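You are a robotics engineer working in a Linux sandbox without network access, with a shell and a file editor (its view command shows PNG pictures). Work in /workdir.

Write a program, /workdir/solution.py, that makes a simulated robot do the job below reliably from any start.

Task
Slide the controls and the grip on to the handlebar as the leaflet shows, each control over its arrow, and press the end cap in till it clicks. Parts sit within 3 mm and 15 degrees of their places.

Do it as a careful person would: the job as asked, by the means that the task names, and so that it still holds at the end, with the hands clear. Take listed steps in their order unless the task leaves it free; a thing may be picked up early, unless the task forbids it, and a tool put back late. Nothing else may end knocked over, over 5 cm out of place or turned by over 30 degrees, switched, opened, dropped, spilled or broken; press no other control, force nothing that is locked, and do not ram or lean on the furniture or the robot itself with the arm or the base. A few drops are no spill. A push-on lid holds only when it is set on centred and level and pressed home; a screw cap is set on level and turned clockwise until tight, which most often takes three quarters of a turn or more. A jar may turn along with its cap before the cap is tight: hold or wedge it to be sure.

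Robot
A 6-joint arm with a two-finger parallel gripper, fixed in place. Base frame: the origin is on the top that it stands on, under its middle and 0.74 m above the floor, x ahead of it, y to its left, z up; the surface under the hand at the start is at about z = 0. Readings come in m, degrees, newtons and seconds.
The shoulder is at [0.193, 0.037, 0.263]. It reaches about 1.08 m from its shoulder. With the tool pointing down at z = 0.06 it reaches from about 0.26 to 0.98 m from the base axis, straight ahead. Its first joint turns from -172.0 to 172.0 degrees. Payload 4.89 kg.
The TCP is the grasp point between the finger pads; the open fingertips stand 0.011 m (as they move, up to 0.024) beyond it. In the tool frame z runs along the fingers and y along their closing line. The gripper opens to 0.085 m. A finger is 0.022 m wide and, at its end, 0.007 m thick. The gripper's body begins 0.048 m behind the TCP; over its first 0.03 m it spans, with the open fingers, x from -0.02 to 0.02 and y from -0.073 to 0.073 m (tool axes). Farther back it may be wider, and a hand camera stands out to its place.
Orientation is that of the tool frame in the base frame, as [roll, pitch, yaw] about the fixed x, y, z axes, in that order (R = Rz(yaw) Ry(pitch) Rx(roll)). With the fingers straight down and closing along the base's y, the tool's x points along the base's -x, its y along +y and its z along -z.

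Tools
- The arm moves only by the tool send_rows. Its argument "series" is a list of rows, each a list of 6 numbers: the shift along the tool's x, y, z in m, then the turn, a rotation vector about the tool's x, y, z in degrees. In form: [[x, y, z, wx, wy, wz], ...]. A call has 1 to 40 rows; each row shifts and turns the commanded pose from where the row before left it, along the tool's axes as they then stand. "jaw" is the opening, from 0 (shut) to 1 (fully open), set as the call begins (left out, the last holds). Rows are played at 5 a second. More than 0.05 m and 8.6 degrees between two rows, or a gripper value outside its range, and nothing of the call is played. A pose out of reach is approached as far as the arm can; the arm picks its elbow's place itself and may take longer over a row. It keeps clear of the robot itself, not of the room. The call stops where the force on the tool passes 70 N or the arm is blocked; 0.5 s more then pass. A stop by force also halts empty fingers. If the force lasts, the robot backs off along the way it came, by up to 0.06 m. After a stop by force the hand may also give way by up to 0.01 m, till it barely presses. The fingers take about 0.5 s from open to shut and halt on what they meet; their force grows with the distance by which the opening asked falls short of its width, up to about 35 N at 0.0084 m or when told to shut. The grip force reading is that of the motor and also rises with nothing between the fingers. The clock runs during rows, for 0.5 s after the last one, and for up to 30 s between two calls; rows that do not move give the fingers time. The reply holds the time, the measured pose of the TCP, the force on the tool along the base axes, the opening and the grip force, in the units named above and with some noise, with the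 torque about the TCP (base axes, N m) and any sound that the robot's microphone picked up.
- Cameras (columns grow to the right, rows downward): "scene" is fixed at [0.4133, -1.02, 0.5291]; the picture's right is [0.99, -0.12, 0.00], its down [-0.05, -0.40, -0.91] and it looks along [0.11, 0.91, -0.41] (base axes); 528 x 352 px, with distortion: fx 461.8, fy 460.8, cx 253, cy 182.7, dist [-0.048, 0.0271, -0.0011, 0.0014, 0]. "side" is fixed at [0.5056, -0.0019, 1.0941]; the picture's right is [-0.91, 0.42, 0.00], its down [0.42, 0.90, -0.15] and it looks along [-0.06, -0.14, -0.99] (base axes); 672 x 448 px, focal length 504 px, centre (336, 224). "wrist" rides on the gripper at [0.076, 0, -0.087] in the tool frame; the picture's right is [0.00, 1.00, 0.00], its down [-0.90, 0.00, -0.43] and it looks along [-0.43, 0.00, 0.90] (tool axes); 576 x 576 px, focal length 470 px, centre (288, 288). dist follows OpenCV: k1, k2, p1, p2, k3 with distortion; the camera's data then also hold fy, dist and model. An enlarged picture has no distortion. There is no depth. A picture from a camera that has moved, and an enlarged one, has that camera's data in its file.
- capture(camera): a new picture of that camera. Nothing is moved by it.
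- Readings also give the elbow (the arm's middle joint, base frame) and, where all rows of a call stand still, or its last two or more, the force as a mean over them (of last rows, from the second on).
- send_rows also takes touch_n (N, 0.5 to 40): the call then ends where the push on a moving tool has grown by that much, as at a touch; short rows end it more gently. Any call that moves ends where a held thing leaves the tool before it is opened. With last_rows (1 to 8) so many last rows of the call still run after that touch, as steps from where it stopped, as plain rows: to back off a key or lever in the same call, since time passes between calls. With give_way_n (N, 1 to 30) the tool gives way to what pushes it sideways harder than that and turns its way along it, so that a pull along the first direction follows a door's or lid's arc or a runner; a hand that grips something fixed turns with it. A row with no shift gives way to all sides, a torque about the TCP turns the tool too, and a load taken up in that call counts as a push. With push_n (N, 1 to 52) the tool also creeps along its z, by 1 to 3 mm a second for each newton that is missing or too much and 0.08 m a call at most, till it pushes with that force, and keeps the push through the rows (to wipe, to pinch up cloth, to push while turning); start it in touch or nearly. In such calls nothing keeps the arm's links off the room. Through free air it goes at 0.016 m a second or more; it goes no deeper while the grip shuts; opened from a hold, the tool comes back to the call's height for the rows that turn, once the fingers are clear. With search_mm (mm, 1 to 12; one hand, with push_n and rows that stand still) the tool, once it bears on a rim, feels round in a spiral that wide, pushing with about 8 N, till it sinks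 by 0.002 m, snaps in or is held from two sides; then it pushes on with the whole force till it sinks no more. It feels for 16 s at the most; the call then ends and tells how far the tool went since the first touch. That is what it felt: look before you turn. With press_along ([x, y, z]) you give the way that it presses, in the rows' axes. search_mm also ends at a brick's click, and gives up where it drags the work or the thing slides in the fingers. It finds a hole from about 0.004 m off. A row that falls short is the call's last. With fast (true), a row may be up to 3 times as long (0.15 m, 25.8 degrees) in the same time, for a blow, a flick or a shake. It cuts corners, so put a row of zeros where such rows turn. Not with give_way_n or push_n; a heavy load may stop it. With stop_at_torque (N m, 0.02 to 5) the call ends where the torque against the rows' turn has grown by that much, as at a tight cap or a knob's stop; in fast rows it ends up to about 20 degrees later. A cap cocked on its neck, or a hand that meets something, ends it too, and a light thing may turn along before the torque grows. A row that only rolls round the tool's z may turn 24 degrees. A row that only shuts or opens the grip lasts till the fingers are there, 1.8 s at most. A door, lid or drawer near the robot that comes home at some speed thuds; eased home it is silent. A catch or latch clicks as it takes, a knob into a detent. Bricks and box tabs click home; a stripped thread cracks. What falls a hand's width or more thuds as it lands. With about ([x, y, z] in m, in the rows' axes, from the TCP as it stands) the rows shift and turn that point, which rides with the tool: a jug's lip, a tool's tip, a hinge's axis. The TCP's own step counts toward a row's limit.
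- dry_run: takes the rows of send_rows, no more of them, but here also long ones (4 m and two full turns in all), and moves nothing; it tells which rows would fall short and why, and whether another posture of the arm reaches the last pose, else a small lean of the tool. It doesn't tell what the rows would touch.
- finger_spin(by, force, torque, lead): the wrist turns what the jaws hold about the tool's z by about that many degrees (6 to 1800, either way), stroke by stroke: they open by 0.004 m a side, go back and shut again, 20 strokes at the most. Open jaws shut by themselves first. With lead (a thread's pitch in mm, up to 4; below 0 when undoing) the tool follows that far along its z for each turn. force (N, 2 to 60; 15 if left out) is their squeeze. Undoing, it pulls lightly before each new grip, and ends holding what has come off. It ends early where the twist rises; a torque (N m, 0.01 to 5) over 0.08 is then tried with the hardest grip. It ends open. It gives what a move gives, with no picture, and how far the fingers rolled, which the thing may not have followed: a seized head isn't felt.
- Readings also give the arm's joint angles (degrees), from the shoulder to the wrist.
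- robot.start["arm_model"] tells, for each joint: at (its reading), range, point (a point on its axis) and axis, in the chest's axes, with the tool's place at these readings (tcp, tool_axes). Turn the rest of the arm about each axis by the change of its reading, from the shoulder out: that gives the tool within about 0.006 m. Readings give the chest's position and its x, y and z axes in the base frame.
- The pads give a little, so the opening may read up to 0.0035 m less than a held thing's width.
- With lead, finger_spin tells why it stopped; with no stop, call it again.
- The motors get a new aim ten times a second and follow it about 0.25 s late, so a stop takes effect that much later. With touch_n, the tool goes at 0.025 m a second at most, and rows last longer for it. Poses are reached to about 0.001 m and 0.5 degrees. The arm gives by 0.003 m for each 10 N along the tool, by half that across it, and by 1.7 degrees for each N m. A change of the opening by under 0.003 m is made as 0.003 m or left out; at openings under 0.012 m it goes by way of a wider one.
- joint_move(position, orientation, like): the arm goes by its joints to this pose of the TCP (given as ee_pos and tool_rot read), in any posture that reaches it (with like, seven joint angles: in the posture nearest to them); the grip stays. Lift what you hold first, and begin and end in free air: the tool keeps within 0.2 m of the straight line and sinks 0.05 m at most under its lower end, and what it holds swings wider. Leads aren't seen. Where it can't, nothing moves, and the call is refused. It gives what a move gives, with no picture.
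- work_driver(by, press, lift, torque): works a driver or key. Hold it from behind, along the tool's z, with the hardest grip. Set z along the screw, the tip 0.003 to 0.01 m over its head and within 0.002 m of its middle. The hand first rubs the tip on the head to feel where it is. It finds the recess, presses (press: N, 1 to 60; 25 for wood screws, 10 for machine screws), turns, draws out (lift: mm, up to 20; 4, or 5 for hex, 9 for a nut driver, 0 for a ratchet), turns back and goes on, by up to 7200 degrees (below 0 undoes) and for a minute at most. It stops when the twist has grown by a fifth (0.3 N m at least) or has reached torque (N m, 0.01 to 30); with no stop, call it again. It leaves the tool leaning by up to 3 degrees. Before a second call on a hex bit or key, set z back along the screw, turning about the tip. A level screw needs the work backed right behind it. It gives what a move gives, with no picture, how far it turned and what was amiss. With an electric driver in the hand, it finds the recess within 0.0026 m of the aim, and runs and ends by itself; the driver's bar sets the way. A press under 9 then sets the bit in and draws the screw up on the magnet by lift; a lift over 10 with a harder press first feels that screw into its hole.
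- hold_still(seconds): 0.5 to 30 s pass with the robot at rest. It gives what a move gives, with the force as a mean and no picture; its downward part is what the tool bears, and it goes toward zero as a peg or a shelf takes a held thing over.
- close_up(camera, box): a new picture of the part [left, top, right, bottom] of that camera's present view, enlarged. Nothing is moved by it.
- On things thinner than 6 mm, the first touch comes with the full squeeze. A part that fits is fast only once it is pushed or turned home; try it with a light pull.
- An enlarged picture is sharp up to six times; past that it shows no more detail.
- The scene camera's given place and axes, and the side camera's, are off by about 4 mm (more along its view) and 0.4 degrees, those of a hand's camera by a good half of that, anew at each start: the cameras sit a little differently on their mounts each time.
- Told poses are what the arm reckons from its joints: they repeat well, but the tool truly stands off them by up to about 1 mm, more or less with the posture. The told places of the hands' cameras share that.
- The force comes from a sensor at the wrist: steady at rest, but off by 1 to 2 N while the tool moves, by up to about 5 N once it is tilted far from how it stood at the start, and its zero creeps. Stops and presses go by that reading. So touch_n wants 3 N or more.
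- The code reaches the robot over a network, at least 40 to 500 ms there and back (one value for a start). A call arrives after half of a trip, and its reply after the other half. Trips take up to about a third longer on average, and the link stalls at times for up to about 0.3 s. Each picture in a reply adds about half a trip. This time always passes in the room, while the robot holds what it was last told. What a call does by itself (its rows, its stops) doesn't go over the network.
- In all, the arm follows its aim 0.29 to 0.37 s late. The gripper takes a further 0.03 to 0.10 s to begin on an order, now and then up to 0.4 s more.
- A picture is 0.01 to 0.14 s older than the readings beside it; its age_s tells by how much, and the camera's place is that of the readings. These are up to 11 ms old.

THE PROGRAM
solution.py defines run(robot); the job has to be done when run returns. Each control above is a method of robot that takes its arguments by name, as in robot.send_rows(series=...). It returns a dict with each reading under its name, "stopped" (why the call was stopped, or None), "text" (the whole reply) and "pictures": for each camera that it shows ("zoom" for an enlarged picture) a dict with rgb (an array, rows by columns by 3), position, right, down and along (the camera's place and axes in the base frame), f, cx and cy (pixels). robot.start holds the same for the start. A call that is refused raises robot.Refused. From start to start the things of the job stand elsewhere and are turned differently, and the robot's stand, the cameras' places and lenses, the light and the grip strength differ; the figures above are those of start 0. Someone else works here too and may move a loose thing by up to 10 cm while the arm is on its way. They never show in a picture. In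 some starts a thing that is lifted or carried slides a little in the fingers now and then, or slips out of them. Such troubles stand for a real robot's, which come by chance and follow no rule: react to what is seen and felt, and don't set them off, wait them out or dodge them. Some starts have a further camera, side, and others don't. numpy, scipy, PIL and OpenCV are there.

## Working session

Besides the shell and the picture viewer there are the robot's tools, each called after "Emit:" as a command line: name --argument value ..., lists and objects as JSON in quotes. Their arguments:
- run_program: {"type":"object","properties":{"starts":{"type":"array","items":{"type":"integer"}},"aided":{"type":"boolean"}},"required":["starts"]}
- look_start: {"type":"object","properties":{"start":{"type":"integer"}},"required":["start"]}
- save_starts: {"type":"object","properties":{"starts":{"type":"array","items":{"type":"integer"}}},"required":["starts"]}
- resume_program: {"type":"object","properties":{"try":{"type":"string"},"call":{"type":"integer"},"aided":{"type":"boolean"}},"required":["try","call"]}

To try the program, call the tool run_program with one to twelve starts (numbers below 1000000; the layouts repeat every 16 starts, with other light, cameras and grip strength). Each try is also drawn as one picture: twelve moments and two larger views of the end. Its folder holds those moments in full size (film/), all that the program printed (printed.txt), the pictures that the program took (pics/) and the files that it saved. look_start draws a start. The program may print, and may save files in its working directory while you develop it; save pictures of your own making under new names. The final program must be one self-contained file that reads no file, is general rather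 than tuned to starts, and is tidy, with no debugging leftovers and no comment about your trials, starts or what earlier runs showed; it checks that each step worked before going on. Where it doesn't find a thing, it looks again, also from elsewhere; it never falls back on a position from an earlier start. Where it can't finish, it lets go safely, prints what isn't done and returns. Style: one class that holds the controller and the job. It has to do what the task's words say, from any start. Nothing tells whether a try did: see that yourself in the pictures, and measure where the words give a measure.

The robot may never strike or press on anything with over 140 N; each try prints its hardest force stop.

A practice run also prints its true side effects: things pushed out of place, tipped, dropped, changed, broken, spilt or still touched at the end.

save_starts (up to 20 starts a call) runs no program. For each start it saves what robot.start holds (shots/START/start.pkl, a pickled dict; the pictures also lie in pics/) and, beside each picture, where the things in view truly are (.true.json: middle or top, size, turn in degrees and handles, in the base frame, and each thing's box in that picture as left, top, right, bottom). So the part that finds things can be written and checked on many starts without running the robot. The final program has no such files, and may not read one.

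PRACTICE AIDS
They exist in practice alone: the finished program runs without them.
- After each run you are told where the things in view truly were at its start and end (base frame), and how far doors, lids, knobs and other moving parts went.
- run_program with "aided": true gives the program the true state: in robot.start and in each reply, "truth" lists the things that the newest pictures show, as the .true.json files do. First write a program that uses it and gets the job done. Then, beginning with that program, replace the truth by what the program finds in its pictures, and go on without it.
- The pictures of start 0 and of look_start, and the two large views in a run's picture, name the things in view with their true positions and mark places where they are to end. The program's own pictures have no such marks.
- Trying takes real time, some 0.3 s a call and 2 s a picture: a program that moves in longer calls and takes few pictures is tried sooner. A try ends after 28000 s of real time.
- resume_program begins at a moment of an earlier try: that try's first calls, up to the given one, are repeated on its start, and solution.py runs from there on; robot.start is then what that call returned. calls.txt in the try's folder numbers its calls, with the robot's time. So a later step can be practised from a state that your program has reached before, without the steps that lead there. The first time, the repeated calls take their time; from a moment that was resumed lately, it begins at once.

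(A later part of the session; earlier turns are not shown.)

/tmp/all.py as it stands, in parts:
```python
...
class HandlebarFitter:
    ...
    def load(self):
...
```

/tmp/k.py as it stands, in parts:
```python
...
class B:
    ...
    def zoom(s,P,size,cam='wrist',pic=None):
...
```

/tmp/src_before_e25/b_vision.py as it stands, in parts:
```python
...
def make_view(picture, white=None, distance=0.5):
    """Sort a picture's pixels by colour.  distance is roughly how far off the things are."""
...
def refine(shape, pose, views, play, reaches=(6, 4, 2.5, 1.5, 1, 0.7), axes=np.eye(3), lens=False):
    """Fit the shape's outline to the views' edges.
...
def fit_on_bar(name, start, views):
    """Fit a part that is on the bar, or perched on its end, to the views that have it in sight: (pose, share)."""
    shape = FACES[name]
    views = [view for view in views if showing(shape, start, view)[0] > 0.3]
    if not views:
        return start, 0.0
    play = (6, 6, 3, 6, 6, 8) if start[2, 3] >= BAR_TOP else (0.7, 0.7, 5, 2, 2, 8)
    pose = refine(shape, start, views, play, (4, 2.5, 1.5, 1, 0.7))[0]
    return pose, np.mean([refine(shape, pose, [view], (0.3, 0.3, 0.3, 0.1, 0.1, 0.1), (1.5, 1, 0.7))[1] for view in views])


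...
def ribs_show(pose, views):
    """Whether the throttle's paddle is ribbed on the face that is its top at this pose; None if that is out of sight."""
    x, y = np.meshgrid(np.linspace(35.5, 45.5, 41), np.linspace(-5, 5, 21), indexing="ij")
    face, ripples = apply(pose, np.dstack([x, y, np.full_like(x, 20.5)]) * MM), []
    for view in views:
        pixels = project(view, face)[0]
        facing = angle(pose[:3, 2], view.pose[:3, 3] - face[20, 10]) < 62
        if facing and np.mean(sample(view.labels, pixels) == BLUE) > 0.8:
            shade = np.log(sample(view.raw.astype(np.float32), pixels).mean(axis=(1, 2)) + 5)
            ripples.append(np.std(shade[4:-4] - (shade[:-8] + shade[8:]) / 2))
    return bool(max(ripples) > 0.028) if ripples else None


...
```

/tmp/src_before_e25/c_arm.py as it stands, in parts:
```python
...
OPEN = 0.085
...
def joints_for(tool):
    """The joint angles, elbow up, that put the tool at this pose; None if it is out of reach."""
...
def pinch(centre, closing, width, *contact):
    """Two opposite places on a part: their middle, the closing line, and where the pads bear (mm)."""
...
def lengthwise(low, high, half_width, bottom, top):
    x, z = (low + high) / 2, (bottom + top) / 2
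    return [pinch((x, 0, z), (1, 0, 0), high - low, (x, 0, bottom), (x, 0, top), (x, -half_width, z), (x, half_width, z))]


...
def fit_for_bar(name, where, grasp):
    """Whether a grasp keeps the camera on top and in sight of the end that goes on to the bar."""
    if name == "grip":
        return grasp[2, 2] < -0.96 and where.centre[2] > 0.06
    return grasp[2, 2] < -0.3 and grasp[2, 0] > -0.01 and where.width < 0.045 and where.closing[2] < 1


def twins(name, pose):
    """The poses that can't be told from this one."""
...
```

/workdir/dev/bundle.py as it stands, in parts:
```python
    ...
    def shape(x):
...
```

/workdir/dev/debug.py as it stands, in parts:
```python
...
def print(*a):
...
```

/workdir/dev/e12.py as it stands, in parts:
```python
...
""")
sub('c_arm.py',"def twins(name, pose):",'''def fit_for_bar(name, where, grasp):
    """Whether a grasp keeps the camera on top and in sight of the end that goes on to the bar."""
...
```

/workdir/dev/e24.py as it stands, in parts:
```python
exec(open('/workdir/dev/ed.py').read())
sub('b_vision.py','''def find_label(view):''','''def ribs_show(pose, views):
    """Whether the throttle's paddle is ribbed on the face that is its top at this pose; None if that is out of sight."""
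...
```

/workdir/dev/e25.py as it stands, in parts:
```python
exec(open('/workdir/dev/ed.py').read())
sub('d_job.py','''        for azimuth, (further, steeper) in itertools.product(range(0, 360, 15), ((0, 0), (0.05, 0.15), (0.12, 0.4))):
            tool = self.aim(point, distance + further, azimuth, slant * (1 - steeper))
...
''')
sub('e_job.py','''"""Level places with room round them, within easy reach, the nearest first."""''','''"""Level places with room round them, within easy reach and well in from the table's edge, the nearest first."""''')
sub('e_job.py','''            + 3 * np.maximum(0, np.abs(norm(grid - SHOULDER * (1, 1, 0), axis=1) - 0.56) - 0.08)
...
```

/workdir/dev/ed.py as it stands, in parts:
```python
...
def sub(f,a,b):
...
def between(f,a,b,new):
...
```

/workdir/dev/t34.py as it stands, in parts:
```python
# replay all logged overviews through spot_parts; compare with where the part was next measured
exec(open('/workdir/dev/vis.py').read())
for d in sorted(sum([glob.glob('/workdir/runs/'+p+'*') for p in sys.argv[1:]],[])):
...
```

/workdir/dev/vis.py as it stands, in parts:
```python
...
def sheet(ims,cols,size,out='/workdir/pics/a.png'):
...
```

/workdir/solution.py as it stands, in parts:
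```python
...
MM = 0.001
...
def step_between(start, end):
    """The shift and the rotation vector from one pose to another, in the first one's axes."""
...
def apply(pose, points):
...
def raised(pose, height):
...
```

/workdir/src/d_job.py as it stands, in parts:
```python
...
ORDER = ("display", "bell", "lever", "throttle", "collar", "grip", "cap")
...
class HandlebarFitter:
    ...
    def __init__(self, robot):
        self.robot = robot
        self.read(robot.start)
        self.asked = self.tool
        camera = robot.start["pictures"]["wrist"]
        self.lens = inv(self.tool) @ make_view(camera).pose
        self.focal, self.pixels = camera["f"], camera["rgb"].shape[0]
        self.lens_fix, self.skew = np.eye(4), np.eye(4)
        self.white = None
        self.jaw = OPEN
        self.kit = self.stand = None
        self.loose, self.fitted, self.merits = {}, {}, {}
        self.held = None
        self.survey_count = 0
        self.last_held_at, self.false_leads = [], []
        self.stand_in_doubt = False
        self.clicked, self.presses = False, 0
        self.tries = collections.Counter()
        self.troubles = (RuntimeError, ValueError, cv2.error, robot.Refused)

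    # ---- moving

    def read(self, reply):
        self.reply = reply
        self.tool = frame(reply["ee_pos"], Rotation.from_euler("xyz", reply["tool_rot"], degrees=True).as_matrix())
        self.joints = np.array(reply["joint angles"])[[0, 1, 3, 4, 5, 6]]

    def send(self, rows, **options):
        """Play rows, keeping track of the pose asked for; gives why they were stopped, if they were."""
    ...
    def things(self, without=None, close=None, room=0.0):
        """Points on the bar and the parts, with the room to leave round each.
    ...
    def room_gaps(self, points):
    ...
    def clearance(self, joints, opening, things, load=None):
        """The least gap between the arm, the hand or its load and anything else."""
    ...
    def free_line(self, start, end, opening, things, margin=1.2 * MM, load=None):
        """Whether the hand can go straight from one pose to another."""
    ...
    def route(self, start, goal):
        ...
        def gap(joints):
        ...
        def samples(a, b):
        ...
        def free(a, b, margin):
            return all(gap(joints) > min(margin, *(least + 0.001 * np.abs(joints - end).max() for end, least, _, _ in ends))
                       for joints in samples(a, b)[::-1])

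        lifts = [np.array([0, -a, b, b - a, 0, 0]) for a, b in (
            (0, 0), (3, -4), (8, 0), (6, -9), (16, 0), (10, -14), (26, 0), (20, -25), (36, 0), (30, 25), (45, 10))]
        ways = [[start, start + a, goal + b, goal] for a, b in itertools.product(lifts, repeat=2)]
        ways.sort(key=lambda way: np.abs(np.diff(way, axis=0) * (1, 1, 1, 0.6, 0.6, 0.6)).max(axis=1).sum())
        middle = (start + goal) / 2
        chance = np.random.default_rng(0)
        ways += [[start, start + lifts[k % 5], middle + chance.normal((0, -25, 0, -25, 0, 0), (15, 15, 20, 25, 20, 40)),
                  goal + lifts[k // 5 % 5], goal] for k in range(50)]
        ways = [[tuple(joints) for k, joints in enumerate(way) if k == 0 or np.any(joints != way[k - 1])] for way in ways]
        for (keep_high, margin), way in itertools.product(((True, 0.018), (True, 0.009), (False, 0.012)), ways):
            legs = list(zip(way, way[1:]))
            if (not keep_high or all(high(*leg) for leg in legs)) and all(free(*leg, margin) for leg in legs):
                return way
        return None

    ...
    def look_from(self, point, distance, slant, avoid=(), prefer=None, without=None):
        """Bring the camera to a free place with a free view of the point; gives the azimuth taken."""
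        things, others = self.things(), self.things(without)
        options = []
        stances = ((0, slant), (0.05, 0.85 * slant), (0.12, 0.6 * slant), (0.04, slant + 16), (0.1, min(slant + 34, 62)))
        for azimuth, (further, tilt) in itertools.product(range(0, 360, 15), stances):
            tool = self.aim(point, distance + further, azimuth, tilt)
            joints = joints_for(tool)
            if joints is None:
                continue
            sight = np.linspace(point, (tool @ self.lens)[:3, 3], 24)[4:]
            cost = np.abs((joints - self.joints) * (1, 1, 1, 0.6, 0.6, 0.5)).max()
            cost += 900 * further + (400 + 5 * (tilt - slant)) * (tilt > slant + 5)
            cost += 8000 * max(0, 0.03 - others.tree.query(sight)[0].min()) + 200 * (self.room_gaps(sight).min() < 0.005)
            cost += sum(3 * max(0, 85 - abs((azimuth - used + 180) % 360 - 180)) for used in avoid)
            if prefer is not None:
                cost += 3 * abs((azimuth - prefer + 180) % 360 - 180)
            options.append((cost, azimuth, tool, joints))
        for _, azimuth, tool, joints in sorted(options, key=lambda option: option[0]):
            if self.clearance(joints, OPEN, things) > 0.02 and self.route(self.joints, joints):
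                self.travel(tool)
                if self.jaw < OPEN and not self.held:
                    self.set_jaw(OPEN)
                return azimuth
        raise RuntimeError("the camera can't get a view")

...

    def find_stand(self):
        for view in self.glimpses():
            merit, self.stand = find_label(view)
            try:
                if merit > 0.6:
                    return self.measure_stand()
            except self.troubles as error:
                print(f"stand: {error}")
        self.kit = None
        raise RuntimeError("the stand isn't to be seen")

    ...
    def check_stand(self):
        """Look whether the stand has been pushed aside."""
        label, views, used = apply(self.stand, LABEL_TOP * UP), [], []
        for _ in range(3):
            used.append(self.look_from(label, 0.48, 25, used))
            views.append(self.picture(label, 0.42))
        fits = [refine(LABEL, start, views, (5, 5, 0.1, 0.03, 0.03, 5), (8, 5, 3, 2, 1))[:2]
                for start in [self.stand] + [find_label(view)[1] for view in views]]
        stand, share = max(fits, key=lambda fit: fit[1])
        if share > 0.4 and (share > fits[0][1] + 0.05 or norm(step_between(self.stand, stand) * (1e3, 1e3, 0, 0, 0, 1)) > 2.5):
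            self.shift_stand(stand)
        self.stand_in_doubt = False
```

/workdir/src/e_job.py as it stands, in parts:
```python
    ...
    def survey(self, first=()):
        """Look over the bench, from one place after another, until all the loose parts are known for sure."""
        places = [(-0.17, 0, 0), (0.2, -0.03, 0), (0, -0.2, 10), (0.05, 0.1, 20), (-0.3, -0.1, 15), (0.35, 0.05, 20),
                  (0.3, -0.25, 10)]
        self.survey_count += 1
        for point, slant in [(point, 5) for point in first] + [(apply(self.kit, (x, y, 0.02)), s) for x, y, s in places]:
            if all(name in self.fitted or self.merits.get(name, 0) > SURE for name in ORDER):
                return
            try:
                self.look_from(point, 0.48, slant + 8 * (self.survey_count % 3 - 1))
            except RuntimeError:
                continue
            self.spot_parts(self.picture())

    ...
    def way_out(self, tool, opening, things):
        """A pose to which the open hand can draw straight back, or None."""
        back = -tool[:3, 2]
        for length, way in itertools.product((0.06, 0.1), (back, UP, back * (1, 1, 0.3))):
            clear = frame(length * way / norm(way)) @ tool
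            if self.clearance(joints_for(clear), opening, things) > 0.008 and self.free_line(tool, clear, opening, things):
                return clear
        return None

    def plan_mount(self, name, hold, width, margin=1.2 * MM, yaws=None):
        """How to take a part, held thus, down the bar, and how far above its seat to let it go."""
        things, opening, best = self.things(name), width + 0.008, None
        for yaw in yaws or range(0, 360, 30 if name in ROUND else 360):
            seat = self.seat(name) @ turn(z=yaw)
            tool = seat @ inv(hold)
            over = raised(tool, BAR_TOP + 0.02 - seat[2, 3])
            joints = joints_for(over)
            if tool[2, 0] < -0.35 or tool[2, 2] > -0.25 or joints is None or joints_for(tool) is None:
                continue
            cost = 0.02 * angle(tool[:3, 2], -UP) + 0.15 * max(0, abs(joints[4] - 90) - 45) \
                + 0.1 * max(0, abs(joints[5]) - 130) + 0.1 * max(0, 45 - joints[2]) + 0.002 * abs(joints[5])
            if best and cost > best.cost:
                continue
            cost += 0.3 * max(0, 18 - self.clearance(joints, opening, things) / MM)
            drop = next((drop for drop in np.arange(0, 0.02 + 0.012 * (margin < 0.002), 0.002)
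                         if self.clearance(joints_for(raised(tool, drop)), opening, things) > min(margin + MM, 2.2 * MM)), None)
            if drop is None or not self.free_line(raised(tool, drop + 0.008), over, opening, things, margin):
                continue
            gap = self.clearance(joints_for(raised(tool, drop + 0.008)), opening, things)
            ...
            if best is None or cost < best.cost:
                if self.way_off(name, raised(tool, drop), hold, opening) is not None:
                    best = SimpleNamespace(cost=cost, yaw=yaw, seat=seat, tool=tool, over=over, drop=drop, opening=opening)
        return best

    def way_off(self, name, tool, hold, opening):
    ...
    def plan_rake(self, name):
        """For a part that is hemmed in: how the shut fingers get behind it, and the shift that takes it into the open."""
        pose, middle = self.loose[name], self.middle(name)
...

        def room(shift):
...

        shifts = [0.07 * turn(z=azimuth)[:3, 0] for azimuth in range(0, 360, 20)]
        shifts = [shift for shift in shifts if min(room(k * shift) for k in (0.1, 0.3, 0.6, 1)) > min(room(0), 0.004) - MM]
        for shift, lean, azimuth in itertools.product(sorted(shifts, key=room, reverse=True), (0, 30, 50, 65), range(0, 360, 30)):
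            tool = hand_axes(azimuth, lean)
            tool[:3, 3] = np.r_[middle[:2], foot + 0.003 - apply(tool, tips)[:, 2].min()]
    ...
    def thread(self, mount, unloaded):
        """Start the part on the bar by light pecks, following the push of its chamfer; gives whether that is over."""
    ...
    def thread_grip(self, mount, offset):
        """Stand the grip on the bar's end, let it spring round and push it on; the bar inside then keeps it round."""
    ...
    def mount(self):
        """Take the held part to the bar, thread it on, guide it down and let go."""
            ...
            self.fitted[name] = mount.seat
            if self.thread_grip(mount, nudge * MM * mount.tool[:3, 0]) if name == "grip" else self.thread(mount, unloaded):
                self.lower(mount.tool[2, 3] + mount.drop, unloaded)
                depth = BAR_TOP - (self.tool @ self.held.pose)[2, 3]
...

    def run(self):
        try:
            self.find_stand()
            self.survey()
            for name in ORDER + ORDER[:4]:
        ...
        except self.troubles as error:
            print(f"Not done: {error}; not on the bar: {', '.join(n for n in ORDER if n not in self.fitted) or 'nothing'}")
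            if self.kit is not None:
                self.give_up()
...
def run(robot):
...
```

```bash
cd /workdir; cat > dev/e26.py <<'E'
exec(open('/workdir/dev/ed.py').read())
sub('b_vision.py','''    return pose, np.mean([refine(shape, pose, [view], (0.3, 0.3, 0.3, 0.1, 0.1, 0.1), (1.5, 1, 0.7))[1] for view in views])
''','''    shares = [refine(shape, pose, [view], (0.3, 0.3, 0.3, 0.1, 0.1, 0.1), (1.5, 1, 0.7))[1] for view in views]
    return pose, np.mean(shares)
''')
sub('b_vision.py','''"""Whether the throttle's paddle is ribbed on the face that is its top at this pose; None if that is out of sight."""''',
 '''"""Whether the throttle's paddle is ribbed on the face that is its top at this pose; None if out of sight."""''')
sub('c_arm.py','''    return [pinch((x, 0, z), (1, 0, 0), high - low, (x, 0, bottom), (x, 0, top), (x, -half_width, z), (x, half_width, z))]
''','''    contact = (x, 0, bottom), (x, 0, top), (x, -half_width, z), (x, half_width, z)
    return [pinch((x, 0, z), (1, 0, 0), high - low, *contact)]
''')
sub('d_job.py','''            return all(gap(joints) > min(margin, *(least + 0.001 * np.abs(joints - end).max() for end, least, _, _ in ends))
                       for joints in samples(a, b)[::-1])
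''','''            return all(gap(joints) > min(margin, *(least + MM * np.abs(joints - end).max()
                                                   for end, least, _, _ in ends))
                       for joints in samples(a, b)[::-1])
''')
sub('d_job.py','''        ways = [[tuple(joints) for k, joints in enumerate(way) if k == 0 or np.any(joints != way[k - 1])] for way in ways]
''','''        ways = [[joints for joints, _ in itertools.groupby(map(tuple, way))] for way in ways]
''')
sub('d_job.py','''        stances = ((0, slant), (0.05, 0.85 * slant), (0.12, 0.6 * slant), (0.04, slant + 16), (0.1, min(slant + 34, 62)))
''','''        stances = [(0, slant), (0.05, 0.85 * slant), (0.12, 0.6 * slant),
                   (0.04, slant + 16), (0.1, min(slant + 34, 62))]
''')
sub('d_job.py','''            cost += 8000 * max(0, 0.03 - others.tree.query(sight)[0].min()) + 200 * (self.room_gaps(sight).min() < 0.005)
''','''            cost += 8000 * max(0, 0.03 - others.tree.query(sight)[0].min())
            cost += 200 * (self.room_gaps(sight).min() < 0.005)
''')
sub('d_job.py','''        if share > 0.4 and (share > fits[0][1] + 0.05 or norm(step_between(self.stand, stand) * (1e3, 1e3, 0, 0, 0, 1)) > 2.5):
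''','''        moved = norm(step_between(self.stand, stand) * (1 / MM, 1 / MM, 0, 0, 0, 1)) > 2.5
        if share > 0.4 and (moved or share > fits[0][1] + 0.05):
''')
sub('e_job.py','''        for point, slant in [(point, 5) for point in first] + [(apply(self.kit, (x, y, 0.02)), s) for x, y, s in places]:
''','''        rounds = [(point, 5) for point in first] + [(apply(self.kit, (x, y, 0.02)), slant) for x, y, slant in places]
        for point, slant in rounds:
''')
sub('e_job.py','''            if self.clearance(joints_for(clear), opening, things) > 0.008 and self.free_line(tool, clear, opening, things):
''','''            if self.clearance(joints_for(clear), opening, things) > 0.008 \\
                    and self.free_line(tool, clear, opening, things):
''')
sub('e_job.py','''            drop = next((drop for drop in np.arange(0, 0.02 + 0.012 * (margin < 0.002), 0.002)
                         if self.clearance(joints_for(raised(tool, drop)), opening, things) > min(margin + MM, 2.2 * MM)), None)
''','''            drop = next((drop for drop in drops
                         if self.clearance(joints_for(raised(tool, drop)), opening, things) > least), None)
''')
sub('e_job.py','''        things, opening, best = self.things(name), width + 0.008, None
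''','''        things, opening, best = self.things(name), width + 0.008, None
        drops, least = np.arange(0, 0.02 + 0.012 * (margin < 0.002), 0.002), min(margin + MM, 2.2 * MM)
''')
sub('e_job.py','''                    best = SimpleNamespace(cost=cost, yaw=yaw, seat=seat, tool=tool, over=over, drop=drop, opening=opening)
''','''                    best = SimpleNamespace(cost=cost, yaw=yaw, seat=seat, tool=tool, over=over, drop=drop,
                                           opening=opening)
''')
sub('e_job.py','''"""For a part that is hemmed in: how the shut fingers get behind it, and the shift that takes it into the open."""''',
 '''"""For a part that is hemmed in: how the shut fingers get behind it and push it into the open."""''')
sub('e_job.py','''        shifts = [shift for shift in shifts if min(room(k * shift) for k in (0.1, 0.3, 0.6, 1)) > min(room(0), 0.004) - MM]
        for shift, lean, azimuth in itertools.product(sorted(shifts, key=room, reverse=True), (0, 30, 50, 65), range(0, 360, 30)):
''','''        least = min(room(0), 0.004) - MM
        shifts = [shift for shift in shifts if min(room(k * shift) for k in (0.1, 0.3, 0.6, 1)) > least]
        shifts.sort(key=room, reverse=True)
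        for shift, lean, azimuth in itertools.product(shifts, (0, 30, 50, 65), range(0, 360, 30)):
''')
sub('e_job.py','''            if self.thread_grip(mount, nudge * MM * mount.tool[:3, 0]) if name == "grip" else self.thread(mount, unloaded):
''','''            if name == "grip":
                threaded = self.thread_grip(mount, nudge * MM * mount.tool[:3, 0])
            else:
                threaded = self.thread(mount, unloaded)
            if threaded:
''')
sub('e_job.py','''            print(f"Not done: {error}; not on the bar: {', '.join(n for n in ORDER if n not in self.fitted) or 'nothing'}")
''','''            missing = ", ".join(name for name in ORDER if name not in self.fitted)
            print(f"Not done: {error}; not on the bar: {missing or 'nothing'}")
''')
sub('e_job.py','''    def run(self):
        try:
''','''    def run(self):
        """Fit the parts in the leaflet's order, then look whether the four controls are still over their arrows."""
        try:
''')
sub('d_job.py','''    def find_stand(self):
''','''    def find_stand(self):
        """Search for the stand's label in one view after another, and measure it with the hand's camera."""
''')
between('d_job.py','''        self.robot = robot
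''','''    # ---- moving''','''        self.robot = robot
        self.troubles = (RuntimeError, ValueError, cv2.error, robot.Refused)
        self.read(robot.start)
        self.asked, self.jaw = self.tool, OPEN

        # The hand's camera: its place on the tool, the corrections to its told place, and its white.
        camera = robot.start["pictures"]["wrist"]
        self.lens = inv(self.tool) @ make_view(camera).pose
        self.focal, self.pixels = camera["f"], camera["rgb"].shape[0]
        self.lens_fix, self.skew = np.eye(4), np.eye(4)
        self.white = None

        # Where things are.  The kit's frame is the stand's as first measured; merits tell how sure a sighting is.
        self.kit = self.stand = self.held = None
        self.loose, self.fitted, self.merits = {}, {}, {}
        self.stand_in_doubt = False
        self.clicked, self.presses = False, 0

        # What has been done so far, so that a second attempt differs from the first.
        self.survey_count = 0
        self.last_held_at, self.false_leads = [], []
        self.tries = collections.Counter()

''')
E
python3 dev/e26.py; sed -i 's/self\.tries\b/self.attempts/g' src/*.py dev/debug.py; bash dev/build.sh final; awk 'length>120 {print FILENAME":"FNR": "$0}' src/*.py; grep -n -i -E 'trial|debug|start [0-9]|earlier|TODO|truth|open\(' solution.py; grep -n -B3 -A2 '^# -----' solution.py | head -70
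```

```text
1850 solution.py
21-UP = np.array([0.0, 0.0, 1.0])
22-
23-
24:# ------------------------------------------------------------------------------------ poses
25-
26-def frame(origin=(0, 0, 0), axes=np.eye(3)):
--
72-    return turn(z=azimuth) @ turn(x=180) @ turn(y=lean)
73-
74-
75:# ----------------------------------------------------------------------------------- shapes
76-
77-PLAIN, BLACK, YELLOW, BROWN, RED, BLUE, GREEN, GREY = range(8)
--
201-TIPPING = (1, 0, 0.4)
202-
203-
204:# ----------------------------------------------------------------------------------- vision
205-
206-def make_view(picture, white=None, distance=0.5):
--
528-    return places
529-
530-
531:# ----------------------------------------------------------------------------- arm and hand
532-
533-SHOULDER = np.array([0.06, 0.0, 0.263])
--
634-                     [(-0.109, -0.059), (-0.198, -0.148), (0, 2)], [(-0.03, 0.15), (-0.09, 0.09), (0, 0.34)]])
635-
636-
637:# ----------------------------------------------------------------------------------- grasps
638-
639-def pinch(centre, closing, width, *contact):
--
726-    return [end @ turn(z=yaw) for end in ends for yaw in range(0, 360, 30)]
727-
728-
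729:# -------------------------------------------------------------------------------------- job
730-
731-ORDER = ("display", "bell", "lever", "throttle", "collar", "grip", "cap")
```

```bash
cd /workdir; cp solution.py /workdir/dev/final_v1.py; md5sum solution.py
```

```text
4be85353647c0e4f229be0c3cc566a88  solution.py
```

Emit:
run_program --starts '[46,47,48,49,50,51,52,53]'

```text
start 46: the program ran to its end; ended at 741 s after 321 calls; force stops 0; side effects: none; picture: runs/037_start46/film.png
truly, at the start (base frame, m): clip-on display middle [0.409, -0.019, 0.026], turned -138.0 degrees; bike bell middle [0.429, -0.136, 0.022], turned 44.0 degrees; cut-out brake lever middle [0.383, 0.085, 0.073], turned 51.0 degrees; blue paddle throttle middle [0.827, -0.432, 0.011], turned 88.0 degrees; grip collar middle [0.558, 0.04, 0.014], turned -68.0 degrees; rubber grip middle [0.679, -0.238, 0.054], turned 85.0 degrees; bar end cap middle [0.827, -0.154, 0.012], turned -56.0 degrees; handlebar leaflet middle [0.554, 0.254, 0.133], turned -41.0 degrees
truly, at the end (base frame, m): clip-on display middle [0.593, -0.129, 0.066], turned -45.0 degrees; bike bell middle [0.585, -0.112, 0.082], turned -134.0 degrees; cut-out brake lever middle [0.613, -0.105, 0.147], turned 136.0 degrees; blue paddle throttle middle [0.609, -0.134, 0.114], turned 47.0 degrees; grip collar middle [0.598, -0.124, 0.13], turned -53.0 degrees; rubber grip middle [0.598, -0.124, 0.18], turned 82.0 degrees; bar end cap middle [0.598, -0.124, 0.224], turned 154.0 degrees; handlebar stand middle [0.598, -0.124, 0.118], turned -45.0 degrees; handlebar kit board middle [0.591, -0.131, 0.005], turned -45.0 degrees; handlebar leaflet middle [0.554, 0.254, 0.133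], turned -41.0 degrees
bell: there is no free way for the arm
All parts are at their places.

start 47: the program ran to its end; ended at 803 s after 344 calls; force stops 0; side effects: none; picture: runs/037_start47/film.png
truly, at the start (base frame, m): clip-on display middle [0.58, -0.261, 0.026], turned 23.0 degrees; bike bell middle [0.343, -0.144, 0.017], turned -130.0 degrees; cut-out brake lever middle [0.327, 0.113, 0.073], turned 1.0 degrees; blue paddle throttle middle [0.691, -0.378, 0.011], turned 94.0 degrees; grip collar middle [0.485, 0.068, 0.014], turned -122.0 degrees; rubber grip middle [0.79, -0.187, 0.045], turned -136.0 degrees; bar end cap middle [0.669, -0.011, 0.012], turned 65.0 degrees; handlebar stand middle [0.491, -0.088, 0.118], turned -45.0 degrees; handlebar kit board middle [0.484, -0.095, 0.005], turned -45.0 degrees
truly, at the end (base frame, m): clip-on display middle [0.487, -0.094, 0.066], turned -45.0 degrees; bike bell middle [0.48, -0.076, 0.082], turned -136.0 degrees; cut-out brake lever middle [0.508, -0.07, 0.147], turned 134.0 degrees; blue paddle throttle middle [0.502, -0.1, 0.114], turned 45.0 degrees; grip collar middle [0.491, -0.089, 0.13], turned 45.0 degrees; rubber grip middle [0.492, -0.089, 0.18], turned -156.0 degrees; bar end cap middle [0.492, -0.089, 0.224], turned 47.0 degrees; handlebar stand middle [0.492, -0.089, 0.118], turned -45.0 degrees; handlebar kit board middle [0.484, -0.096, 0.005], turned -45.0 degrees; handlebar leaflet middle [0.447, 0.294, 0.133], turned -45.0 degrees
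display: it isn't where it was
All parts are at their places.

start 48: the program ran to its end; ended at 706 s after 351 calls; force stops 0; side effects: none; picture: runs/037_start48/film.png
truly, at the start (base frame, m): clip-on display middle [0.342, -0.015, 0.026], turned 90.0 degrees; bike bell middle [0.594, -0.356, 0.022], turned -163.0 degrees; cut-out brake lever middle [0.416, 0.06, 0.073], turned 102.0 degrees; blue paddle throttle middle [0.701, -0.386, 0.02], turned -98.0 degrees; grip collar middle [0.722, -0.07, 0.005], turned -52.0 degrees; rubber grip middle [0.828, -0.302, 0.054], turned -123.0 degrees; bar end cap middle [0.648, -0.233, 0.021], turned 125.0 degrees; handlebar leaflet middle [0.524, 0.22, 0.133], turned -46.0 degrees; handlebar stand middle [0.562, -0.159, 0.118], turned -45.0 degrees
truly, at the end (base frame, m): clip-on display middle [0.557, -0.164, 0.066], turned -45.0 degrees; bike bell middle [0.55, -0.147, 0.082], turned -136.0 degrees; cut-out brake lever middle [0.578, -0.141, 0.147], turned 135.0 degrees; blue paddle throttle middle [0.573, -0.169, 0.114], turned 49.0 degrees; grip collar middle [0.562, -0.159, 0.13], turned -64.0 degrees; rubber grip middle [0.562, -0.159, 0.18], turned -173.0 degrees; bar end cap middle [0.562, -0.159, 0.225], turned 174.0 degrees; handlebar stand middle [0.562, -0.159, 0.118], turned -45.0 degrees; handlebar kit board middle [0.555, -0.166, 0.005], turned -45.0 degrees; handlebar leaflet middle [0.524, 0.22, 0.133], turned -46.0 degrees
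All parts are at their places.

start 49: the program ran to its end; ended at 1012 s after 472 calls; force stops 0; side effects: none; picture: runs/037_start49/film.png
truly, at the start (base frame, m): clip-on display middle [0.682, -0.394, 0.026], turned 41.0 degrees; bike bell middle [0.416, -0.188, 0.018], turned 117.0 degrees; cut-out brake lever middle [0.68, -0.297, 0.073], turned -126.0 degrees; blue paddle throttle middle [0.211, -0.214, 0.02], turned -176.0 degrees; grip collar middle [0.548, -0.33, 0.014], turned 163.0 degrees; rubber grip middle [0.181, -0.354, 0.054], turned -133.0 degrees; bar end cap middle [0.42, -0.506, 0.012], turned -83.0 degrees; handlebar stand middle [0.44, -0.335, 0.118], turned -180.0 degrees; handlebar kit board middle [0.44, -0.325, 0.005], turned -180.0 degrees
truly, at the end (base frame, m): clip-on display middle [0.44, -0.328, 0.066], turned 180.0 degrees; bike bell middle [0.457, -0.336, 0.082], turned 89.0 degrees; cut-out brake lever middle [0.442, -0.36, 0.147], turned 0.0 degrees; blue paddle throttle middle [0.425, -0.336, 0.114], turned -89.0 degrees; grip collar middle [0.44, -0.335, 0.13], turned 132.0 degrees; rubber grip middle [0.44, -0.336, 0.18], turned 110.0 degrees; bar end cap middle [0.44, -0.335, 0.224], turned -121.0 degrees; handlebar stand middle [0.44, -0.335, 0.118], turned -180.0 degrees; handlebar kit board middle [0.44, -0.325, 0.005], turned -180.0 degrees; handlebar leaflet middle [0.74, -0.57, 0.133], turned 177.0 degrees
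throttle: the arm didn't arrive (stopped in row 10: the held thing left the tool; the commanded pose is now the measured one)
grip: the arm didn't arrive (stopped in row 6: the held thing left the tool; the commanded pose is now the measured one)
bell: the hand can't get at it on the bar
bell: the hand can't get at it on the bar
bell: the hand can't get at it on the bar
All parts are at their places.

start 50: the program ran to its end; ended at 759 s after 334 calls; force stops 0; side effects: none; picture: runs/037_start50/film.png
truly, at the start (base frame, m): clip-on display middle [0.752, -0.385, 0.026], turned 73.0 degrees; bike bell middle [0.55, -0.198, 0.022], turned 27.0 degrees; cut-out brake lever middle [0.672, -0.336, 0.073], turned 168.0 degrees; blue paddle throttle middle [0.196, -0.275, 0.02], turned -165.0 degrees; grip collar middle [0.444, -0.514, 0.005], turned 94.0 degrees; rubber grip middle [0.136, -0.473, 0.045], turned -112.0 degrees; bar end cap middle [0.384, -0.468, 0.012], turned -13.0 degrees; handlebar stand middle [0.44, -0.335, 0.118], turned 180.0 degrees; handlebar kit board middle [0.44, -0.325, 0.004], turned 180.0 degrees
truly, at the end (base frame, m): clip-on display middle [0.44, -0.328, 0.066], turned 179.0 degrees; bike bell middle [0.458, -0.336, 0.082], turned 88.0 degrees; cut-out brake lever middle [0.442, -0.36, 0.147], turned 0.0 degrees; blue paddle throttle middle [0.425, -0.336, 0.114], turned -87.0 degrees; grip collar middle [0.44, -0.335, 0.13], turned -85.0 degrees; rubber grip middle [0.44, -0.335, 0.18], turned -173.0 degrees; bar end cap middle [0.44, -0.335, 0.225], turned -75.0 degrees; handlebar stand middle [0.44, -0.335, 0.118], turned 180.0 degrees; handlebar kit board middle [0.44, -0.325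, 0.004], turned -180.0 degrees; handlebar leaflet middle [0.71, -0.575, 0.133], turned 180.0 degrees
throttle: it isn't where it was
All parts are at their places.

start 51: the program ran to its end; ended at 707 s after 315 calls; force stops 0; side effects: none; picture: runs/037_start51/film.png
truly, at the start (base frame, m): clip-on display middle [0.301, -0.313, 0.026], turned 71.0 degrees; bike bell middle [0.177, -0.305, 0.013], turned 175.0 degrees; cut-out brake lever middle [0.325, -0.207, 0.073], turned -165.0 degrees; blue paddle throttle middle [0.25, -0.691, 0.02], turned 72.0 degrees; grip collar middle [0.336, -0.599, 0.014], turned -137.0 degrees; rubber grip middle [0.374, -0.727, 0.054], turned -38.0 degrees; bar end cap middle [0.442, -0.56, 0.021], turned 108.0 degrees; handlebar stand middle [0.335, -0.46, 0.118], turned -90.0 degrees; handlebar kit board middle [0.325, -0.46, 0.005], turned -90.0 degrees
truly, at the end (base frame, m): clip-on display middle [0.328, -0.46, 0.066], turned -90.0 degrees; bike bell middle [0.336, -0.443, 0.082], turned 180.0 degrees; cut-out brake lever middle [0.36, -0.459, 0.147], turned 89.0 degrees; blue paddle throttle middle [0.336, -0.476, 0.114], turned 2.0 degrees; grip collar middle [0.335, -0.46, 0.13], turned -16.0 degrees; rubber grip middle [0.335, -0.46, 0.18], turned -101.0 degrees; bar end cap middle [0.335, -0.461, 0.224], turned -19.0 degrees; handlebar stand middle [0.335, -0.461, 0.118], turned -90.0 degrees; handlebar kit board middle [0.325, -0.46, 0.005], turned -90.0 degrees
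All parts are at their places.

start 52: the program ran to its end; ended at 735 s after 360 calls; force stops 0; side effects: none; picture: runs/037_start52/film.png
truly, at the start (base frame, m): clip-on display middle [0.407, -0.04, 0.026], turned 164.0 degrees; bike bell middle [0.538, -0.243, 0.022], turned 131.0 degrees; cut-out brake lever middle [0.411, 0.053, 0.073], turned -130.0 degrees; blue paddle throttle middle [0.691, -0.436, 0.011], turned -134.0 degrees; grip collar middle [0.519, 0.117, 0.012], turned -133.0 degrees; rubber grip middle [0.8, -0.33, 0.054], turned -148.0 degrees; bar end cap middle [0.699, -0.189, 0.021], turned 46.0 degrees; handlebar leaflet middle [0.576, 0.237, 0.133], turned -45.0 degrees; handlebar stand middle [0.598, -0.124, 0.118], turned -45.0 degrees; handlebar kit board middle [0.59, -0.131, 0.005], turned -45.0 degrees
truly, at the end (base frame, m): clip-on display middle [0.593, -0.129, 0.066], turned -46.0 degrees; bike bell middle [0.586, -0.111, 0.082], turned -137.0 degrees; cut-out brake lever middle [0.615, -0.105, 0.147], turned 134.0 degrees; blue paddle throttle middle [0.609, -0.134, 0.114], turned 47.0 degrees; grip collar middle [0.597, -0.124, 0.13], turned -43.0 degrees; rubber grip middle [0.598, -0.124, 0.181], turned -159.0 degrees; bar end cap middle [0.598, -0.124, 0.224], turned 144.0 degrees; handlebar stand middle [0.598, -0.124, 0.118], turned -45.0 degrees; handlebar kit board middle [0.591, -0.131, 0.005], turned -45.0 degrees; handlebar leaflet middle [0.576, 0.237, 0.133], turned -45.0 degrees
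bell: the arm didn't arrive (stopped in row 11: the held thing left the tool; the commanded pose is now the measured one)
lever: it isn't in the fingers as it should be
All parts are at their places.

start 53: the program ran to its end; ended at 818 s after 413 calls; force stops 0; side effects: none; picture: runs/037_start53/film.png
truly, at the start (base frame, m): clip-on display middle [0.379, 0.007, 0.026], turned -20.0 degrees; bike bell middle [0.57, -0.301, 0.017], turned 40.0 degrees; cut-out brake lever middle [0.33, 0.103, 0.073], turned 153.0 degrees; blue paddle throttle middle [0.657, -0.268, 0.02], turned -30.0 degrees; grip collar middle [0.419, 0.066, 0.014], turned -118.0 degrees; rubber grip middle [0.799, -0.303, 0.016], turned 44.0 degrees; bar end cap middle [0.677, -0.173, 0.021], turned 36.0 degrees; handlebar stand middle [0.527, -0.053, 0.118], turned -45.0 degrees
truly, at the end (base frame, m): clip-on display middle [0.521, -0.058, 0.066], turned -45.0 degrees; bike bell middle [0.514, -0.041, 0.082], turned -135.0 degrees; cut-out brake lever middle [0.543, -0.034, 0.147], turned 135.0 degrees; blue paddle throttle middle [0.538, -0.063, 0.114], turned 49.0 degrees; grip collar middle [0.526, -0.053, 0.13], turned 80.0 degrees; rubber grip middle [0.527, -0.053, 0.18], turned -142.0 degrees; bar end cap middle [0.527, -0.053, 0.224], turned 15.0 degrees; handlebar stand middle [0.527, -0.053, 0.118], turned -45.0 degrees; handlebar kit board middle [0.52, -0.06, 0.005], turned -45.0 degrees; handlebar leaflet middle [0.524, 0.289, 0.133], turned -44.0 degrees
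grip: it won't go on to the bar
All parts are at their places.
```

View /workdir/runs/037_start49/film.png

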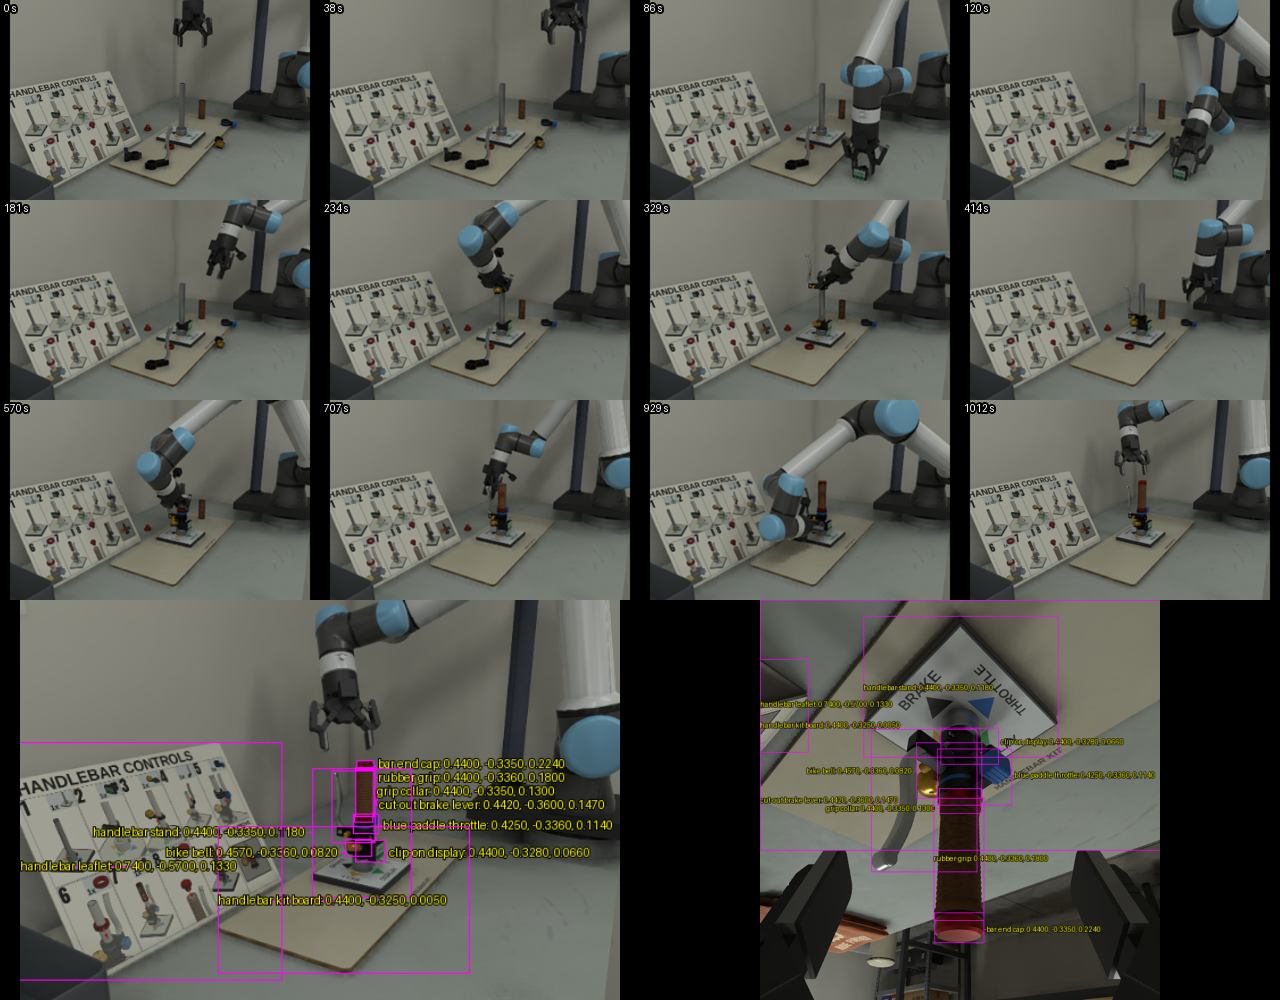

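```bash
cd /workdir; ls runs/037_start49 runs/037_start49/pics | tail -45 | tr '\n' ' '; tail -60 runs/037_start49/calls.txt | cut -c1-100; cat runs/037_start49/printed.txt
```

```text
454_zoom.png 456_zoom.json 456_zoom.png 458_zoom.json 458_zoom.png 460_zoom.json 460_zoom.png 462_zoom.json 462_zoom.png 465_zoom.json 465_zoom.png 467_zoom.json 467_zoom.png 469_zoom.json 469_zoom.png 471_zoom.json 471_zoom.png 473_zoom.json 473_zoom.png 475_zoom.json 475_zoom.png 477_zoom.json 477_zoom.png 479_zoom.json 479_zoom.png 493_zoom.json 493_zoom.png 495_zoom.json 495_zoom.png 497_zoom.json 497_zoom.png 499_zoom.json 499_zoom.png 501_zoom.json 501_zoom.png 503_zoom.json 503_zoom.png 516_zoom.json 516_zoom.png 518_zoom.json 518_zoom.png 520_zoom.json 520_zoom.png 522_zoom.json 522_zoom.png 413 869.6 s close_up
414 872.7 s send_rows
415 872.8 s close_up
416 881.7 s send_rows
417 881.7 s close_up
418 884.9 s send_rows
419 884.9 s close_up
420 888.1 s send_rows
421 888.1 s close_up
422 891.3 s send_rows
423 891.4 s close_up
424 900.1 s send_rows
425 900.1 s close_up
426 903.3 s send_rows
427 903.4 s close_up
428 906.5 s send_rows
429 906.6 s close_up
430 909.7 s send_rows
431 909.8 s close_up
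432 914.9 s send_rows
433 919.6 s send_rows
434 920.9 s send_rows
435 922.1 s send_rows
436 924.8 s send_rows
437 926.6 s send_rows
438 928.5 s send_rows
439 930.5 s send_rows
440 932.4 s send_rows
441 938.9 s send_rows
442 945.9 s send_rows
443 947.8 s send_rows
444 947.9 s close_up
445 951.0 s send_rows
446 951.1 s close_up
447 959.2 s send_rows
448 959.2 s close_up
449 962.0 s send_rows
450 962.0 s close_up
451 964.7 s send_rows
452 964.8 s close_up
453 967.5 s send_rows
454 967.5 s close_up
455 971.8 s send_rows
456 979.5 s send_rows
457 980.9 s send_rows
458 982.0 s send_rows
459 984.5 s send_rows
460 986.3 s send_rows
461 988.5 s send_rows
462 990.2 s send_rows
463 992.2 s send_rows
464 998.8 s send_rows
465 1000.8 s send_rows
466 1000.9 s close_up
467 1003.6 s send_rows
468 1003.6 s close_up
469 1008.7 s send_rows
470 1008.8 s close_up
471 1012.4 s send_rows
472 1012.4 s close_up
throttle: the arm didn't arrive (stopped in row 10: the held thing left the tool; the commanded pose is now the measured one)
grip: the arm didn't arrive (stopped in row 6: the held thing left the tool; the commanded pose is now the measured one)
bell: the hand can't get at it on the bar
bell: the hand can't get at it on the bar
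bell: the hand can't get at it on the bar
All parts are at their places.
```

```bash
cd /workdir; python3 - <<'E'
exec(open('/workdir/dev/vis.py').read())
fs=sorted(glob.glob('/workdir/runs/037_start49/pics/*zoom.png'))[-36:]
ims=[]
for f in fs:
    im=load(f)['rgb']; im=(255*np.clip(im/np.percentile(im,97)*.9,0,1)**.7).astype(np.uint8).copy(); cv2.putText(im,f.split('/')[-1][:3],(10,50),0,1.6,(255,0,0),3); ims.append(im)
sheet(ims,6,310)
E
```

```text
(no output)
```

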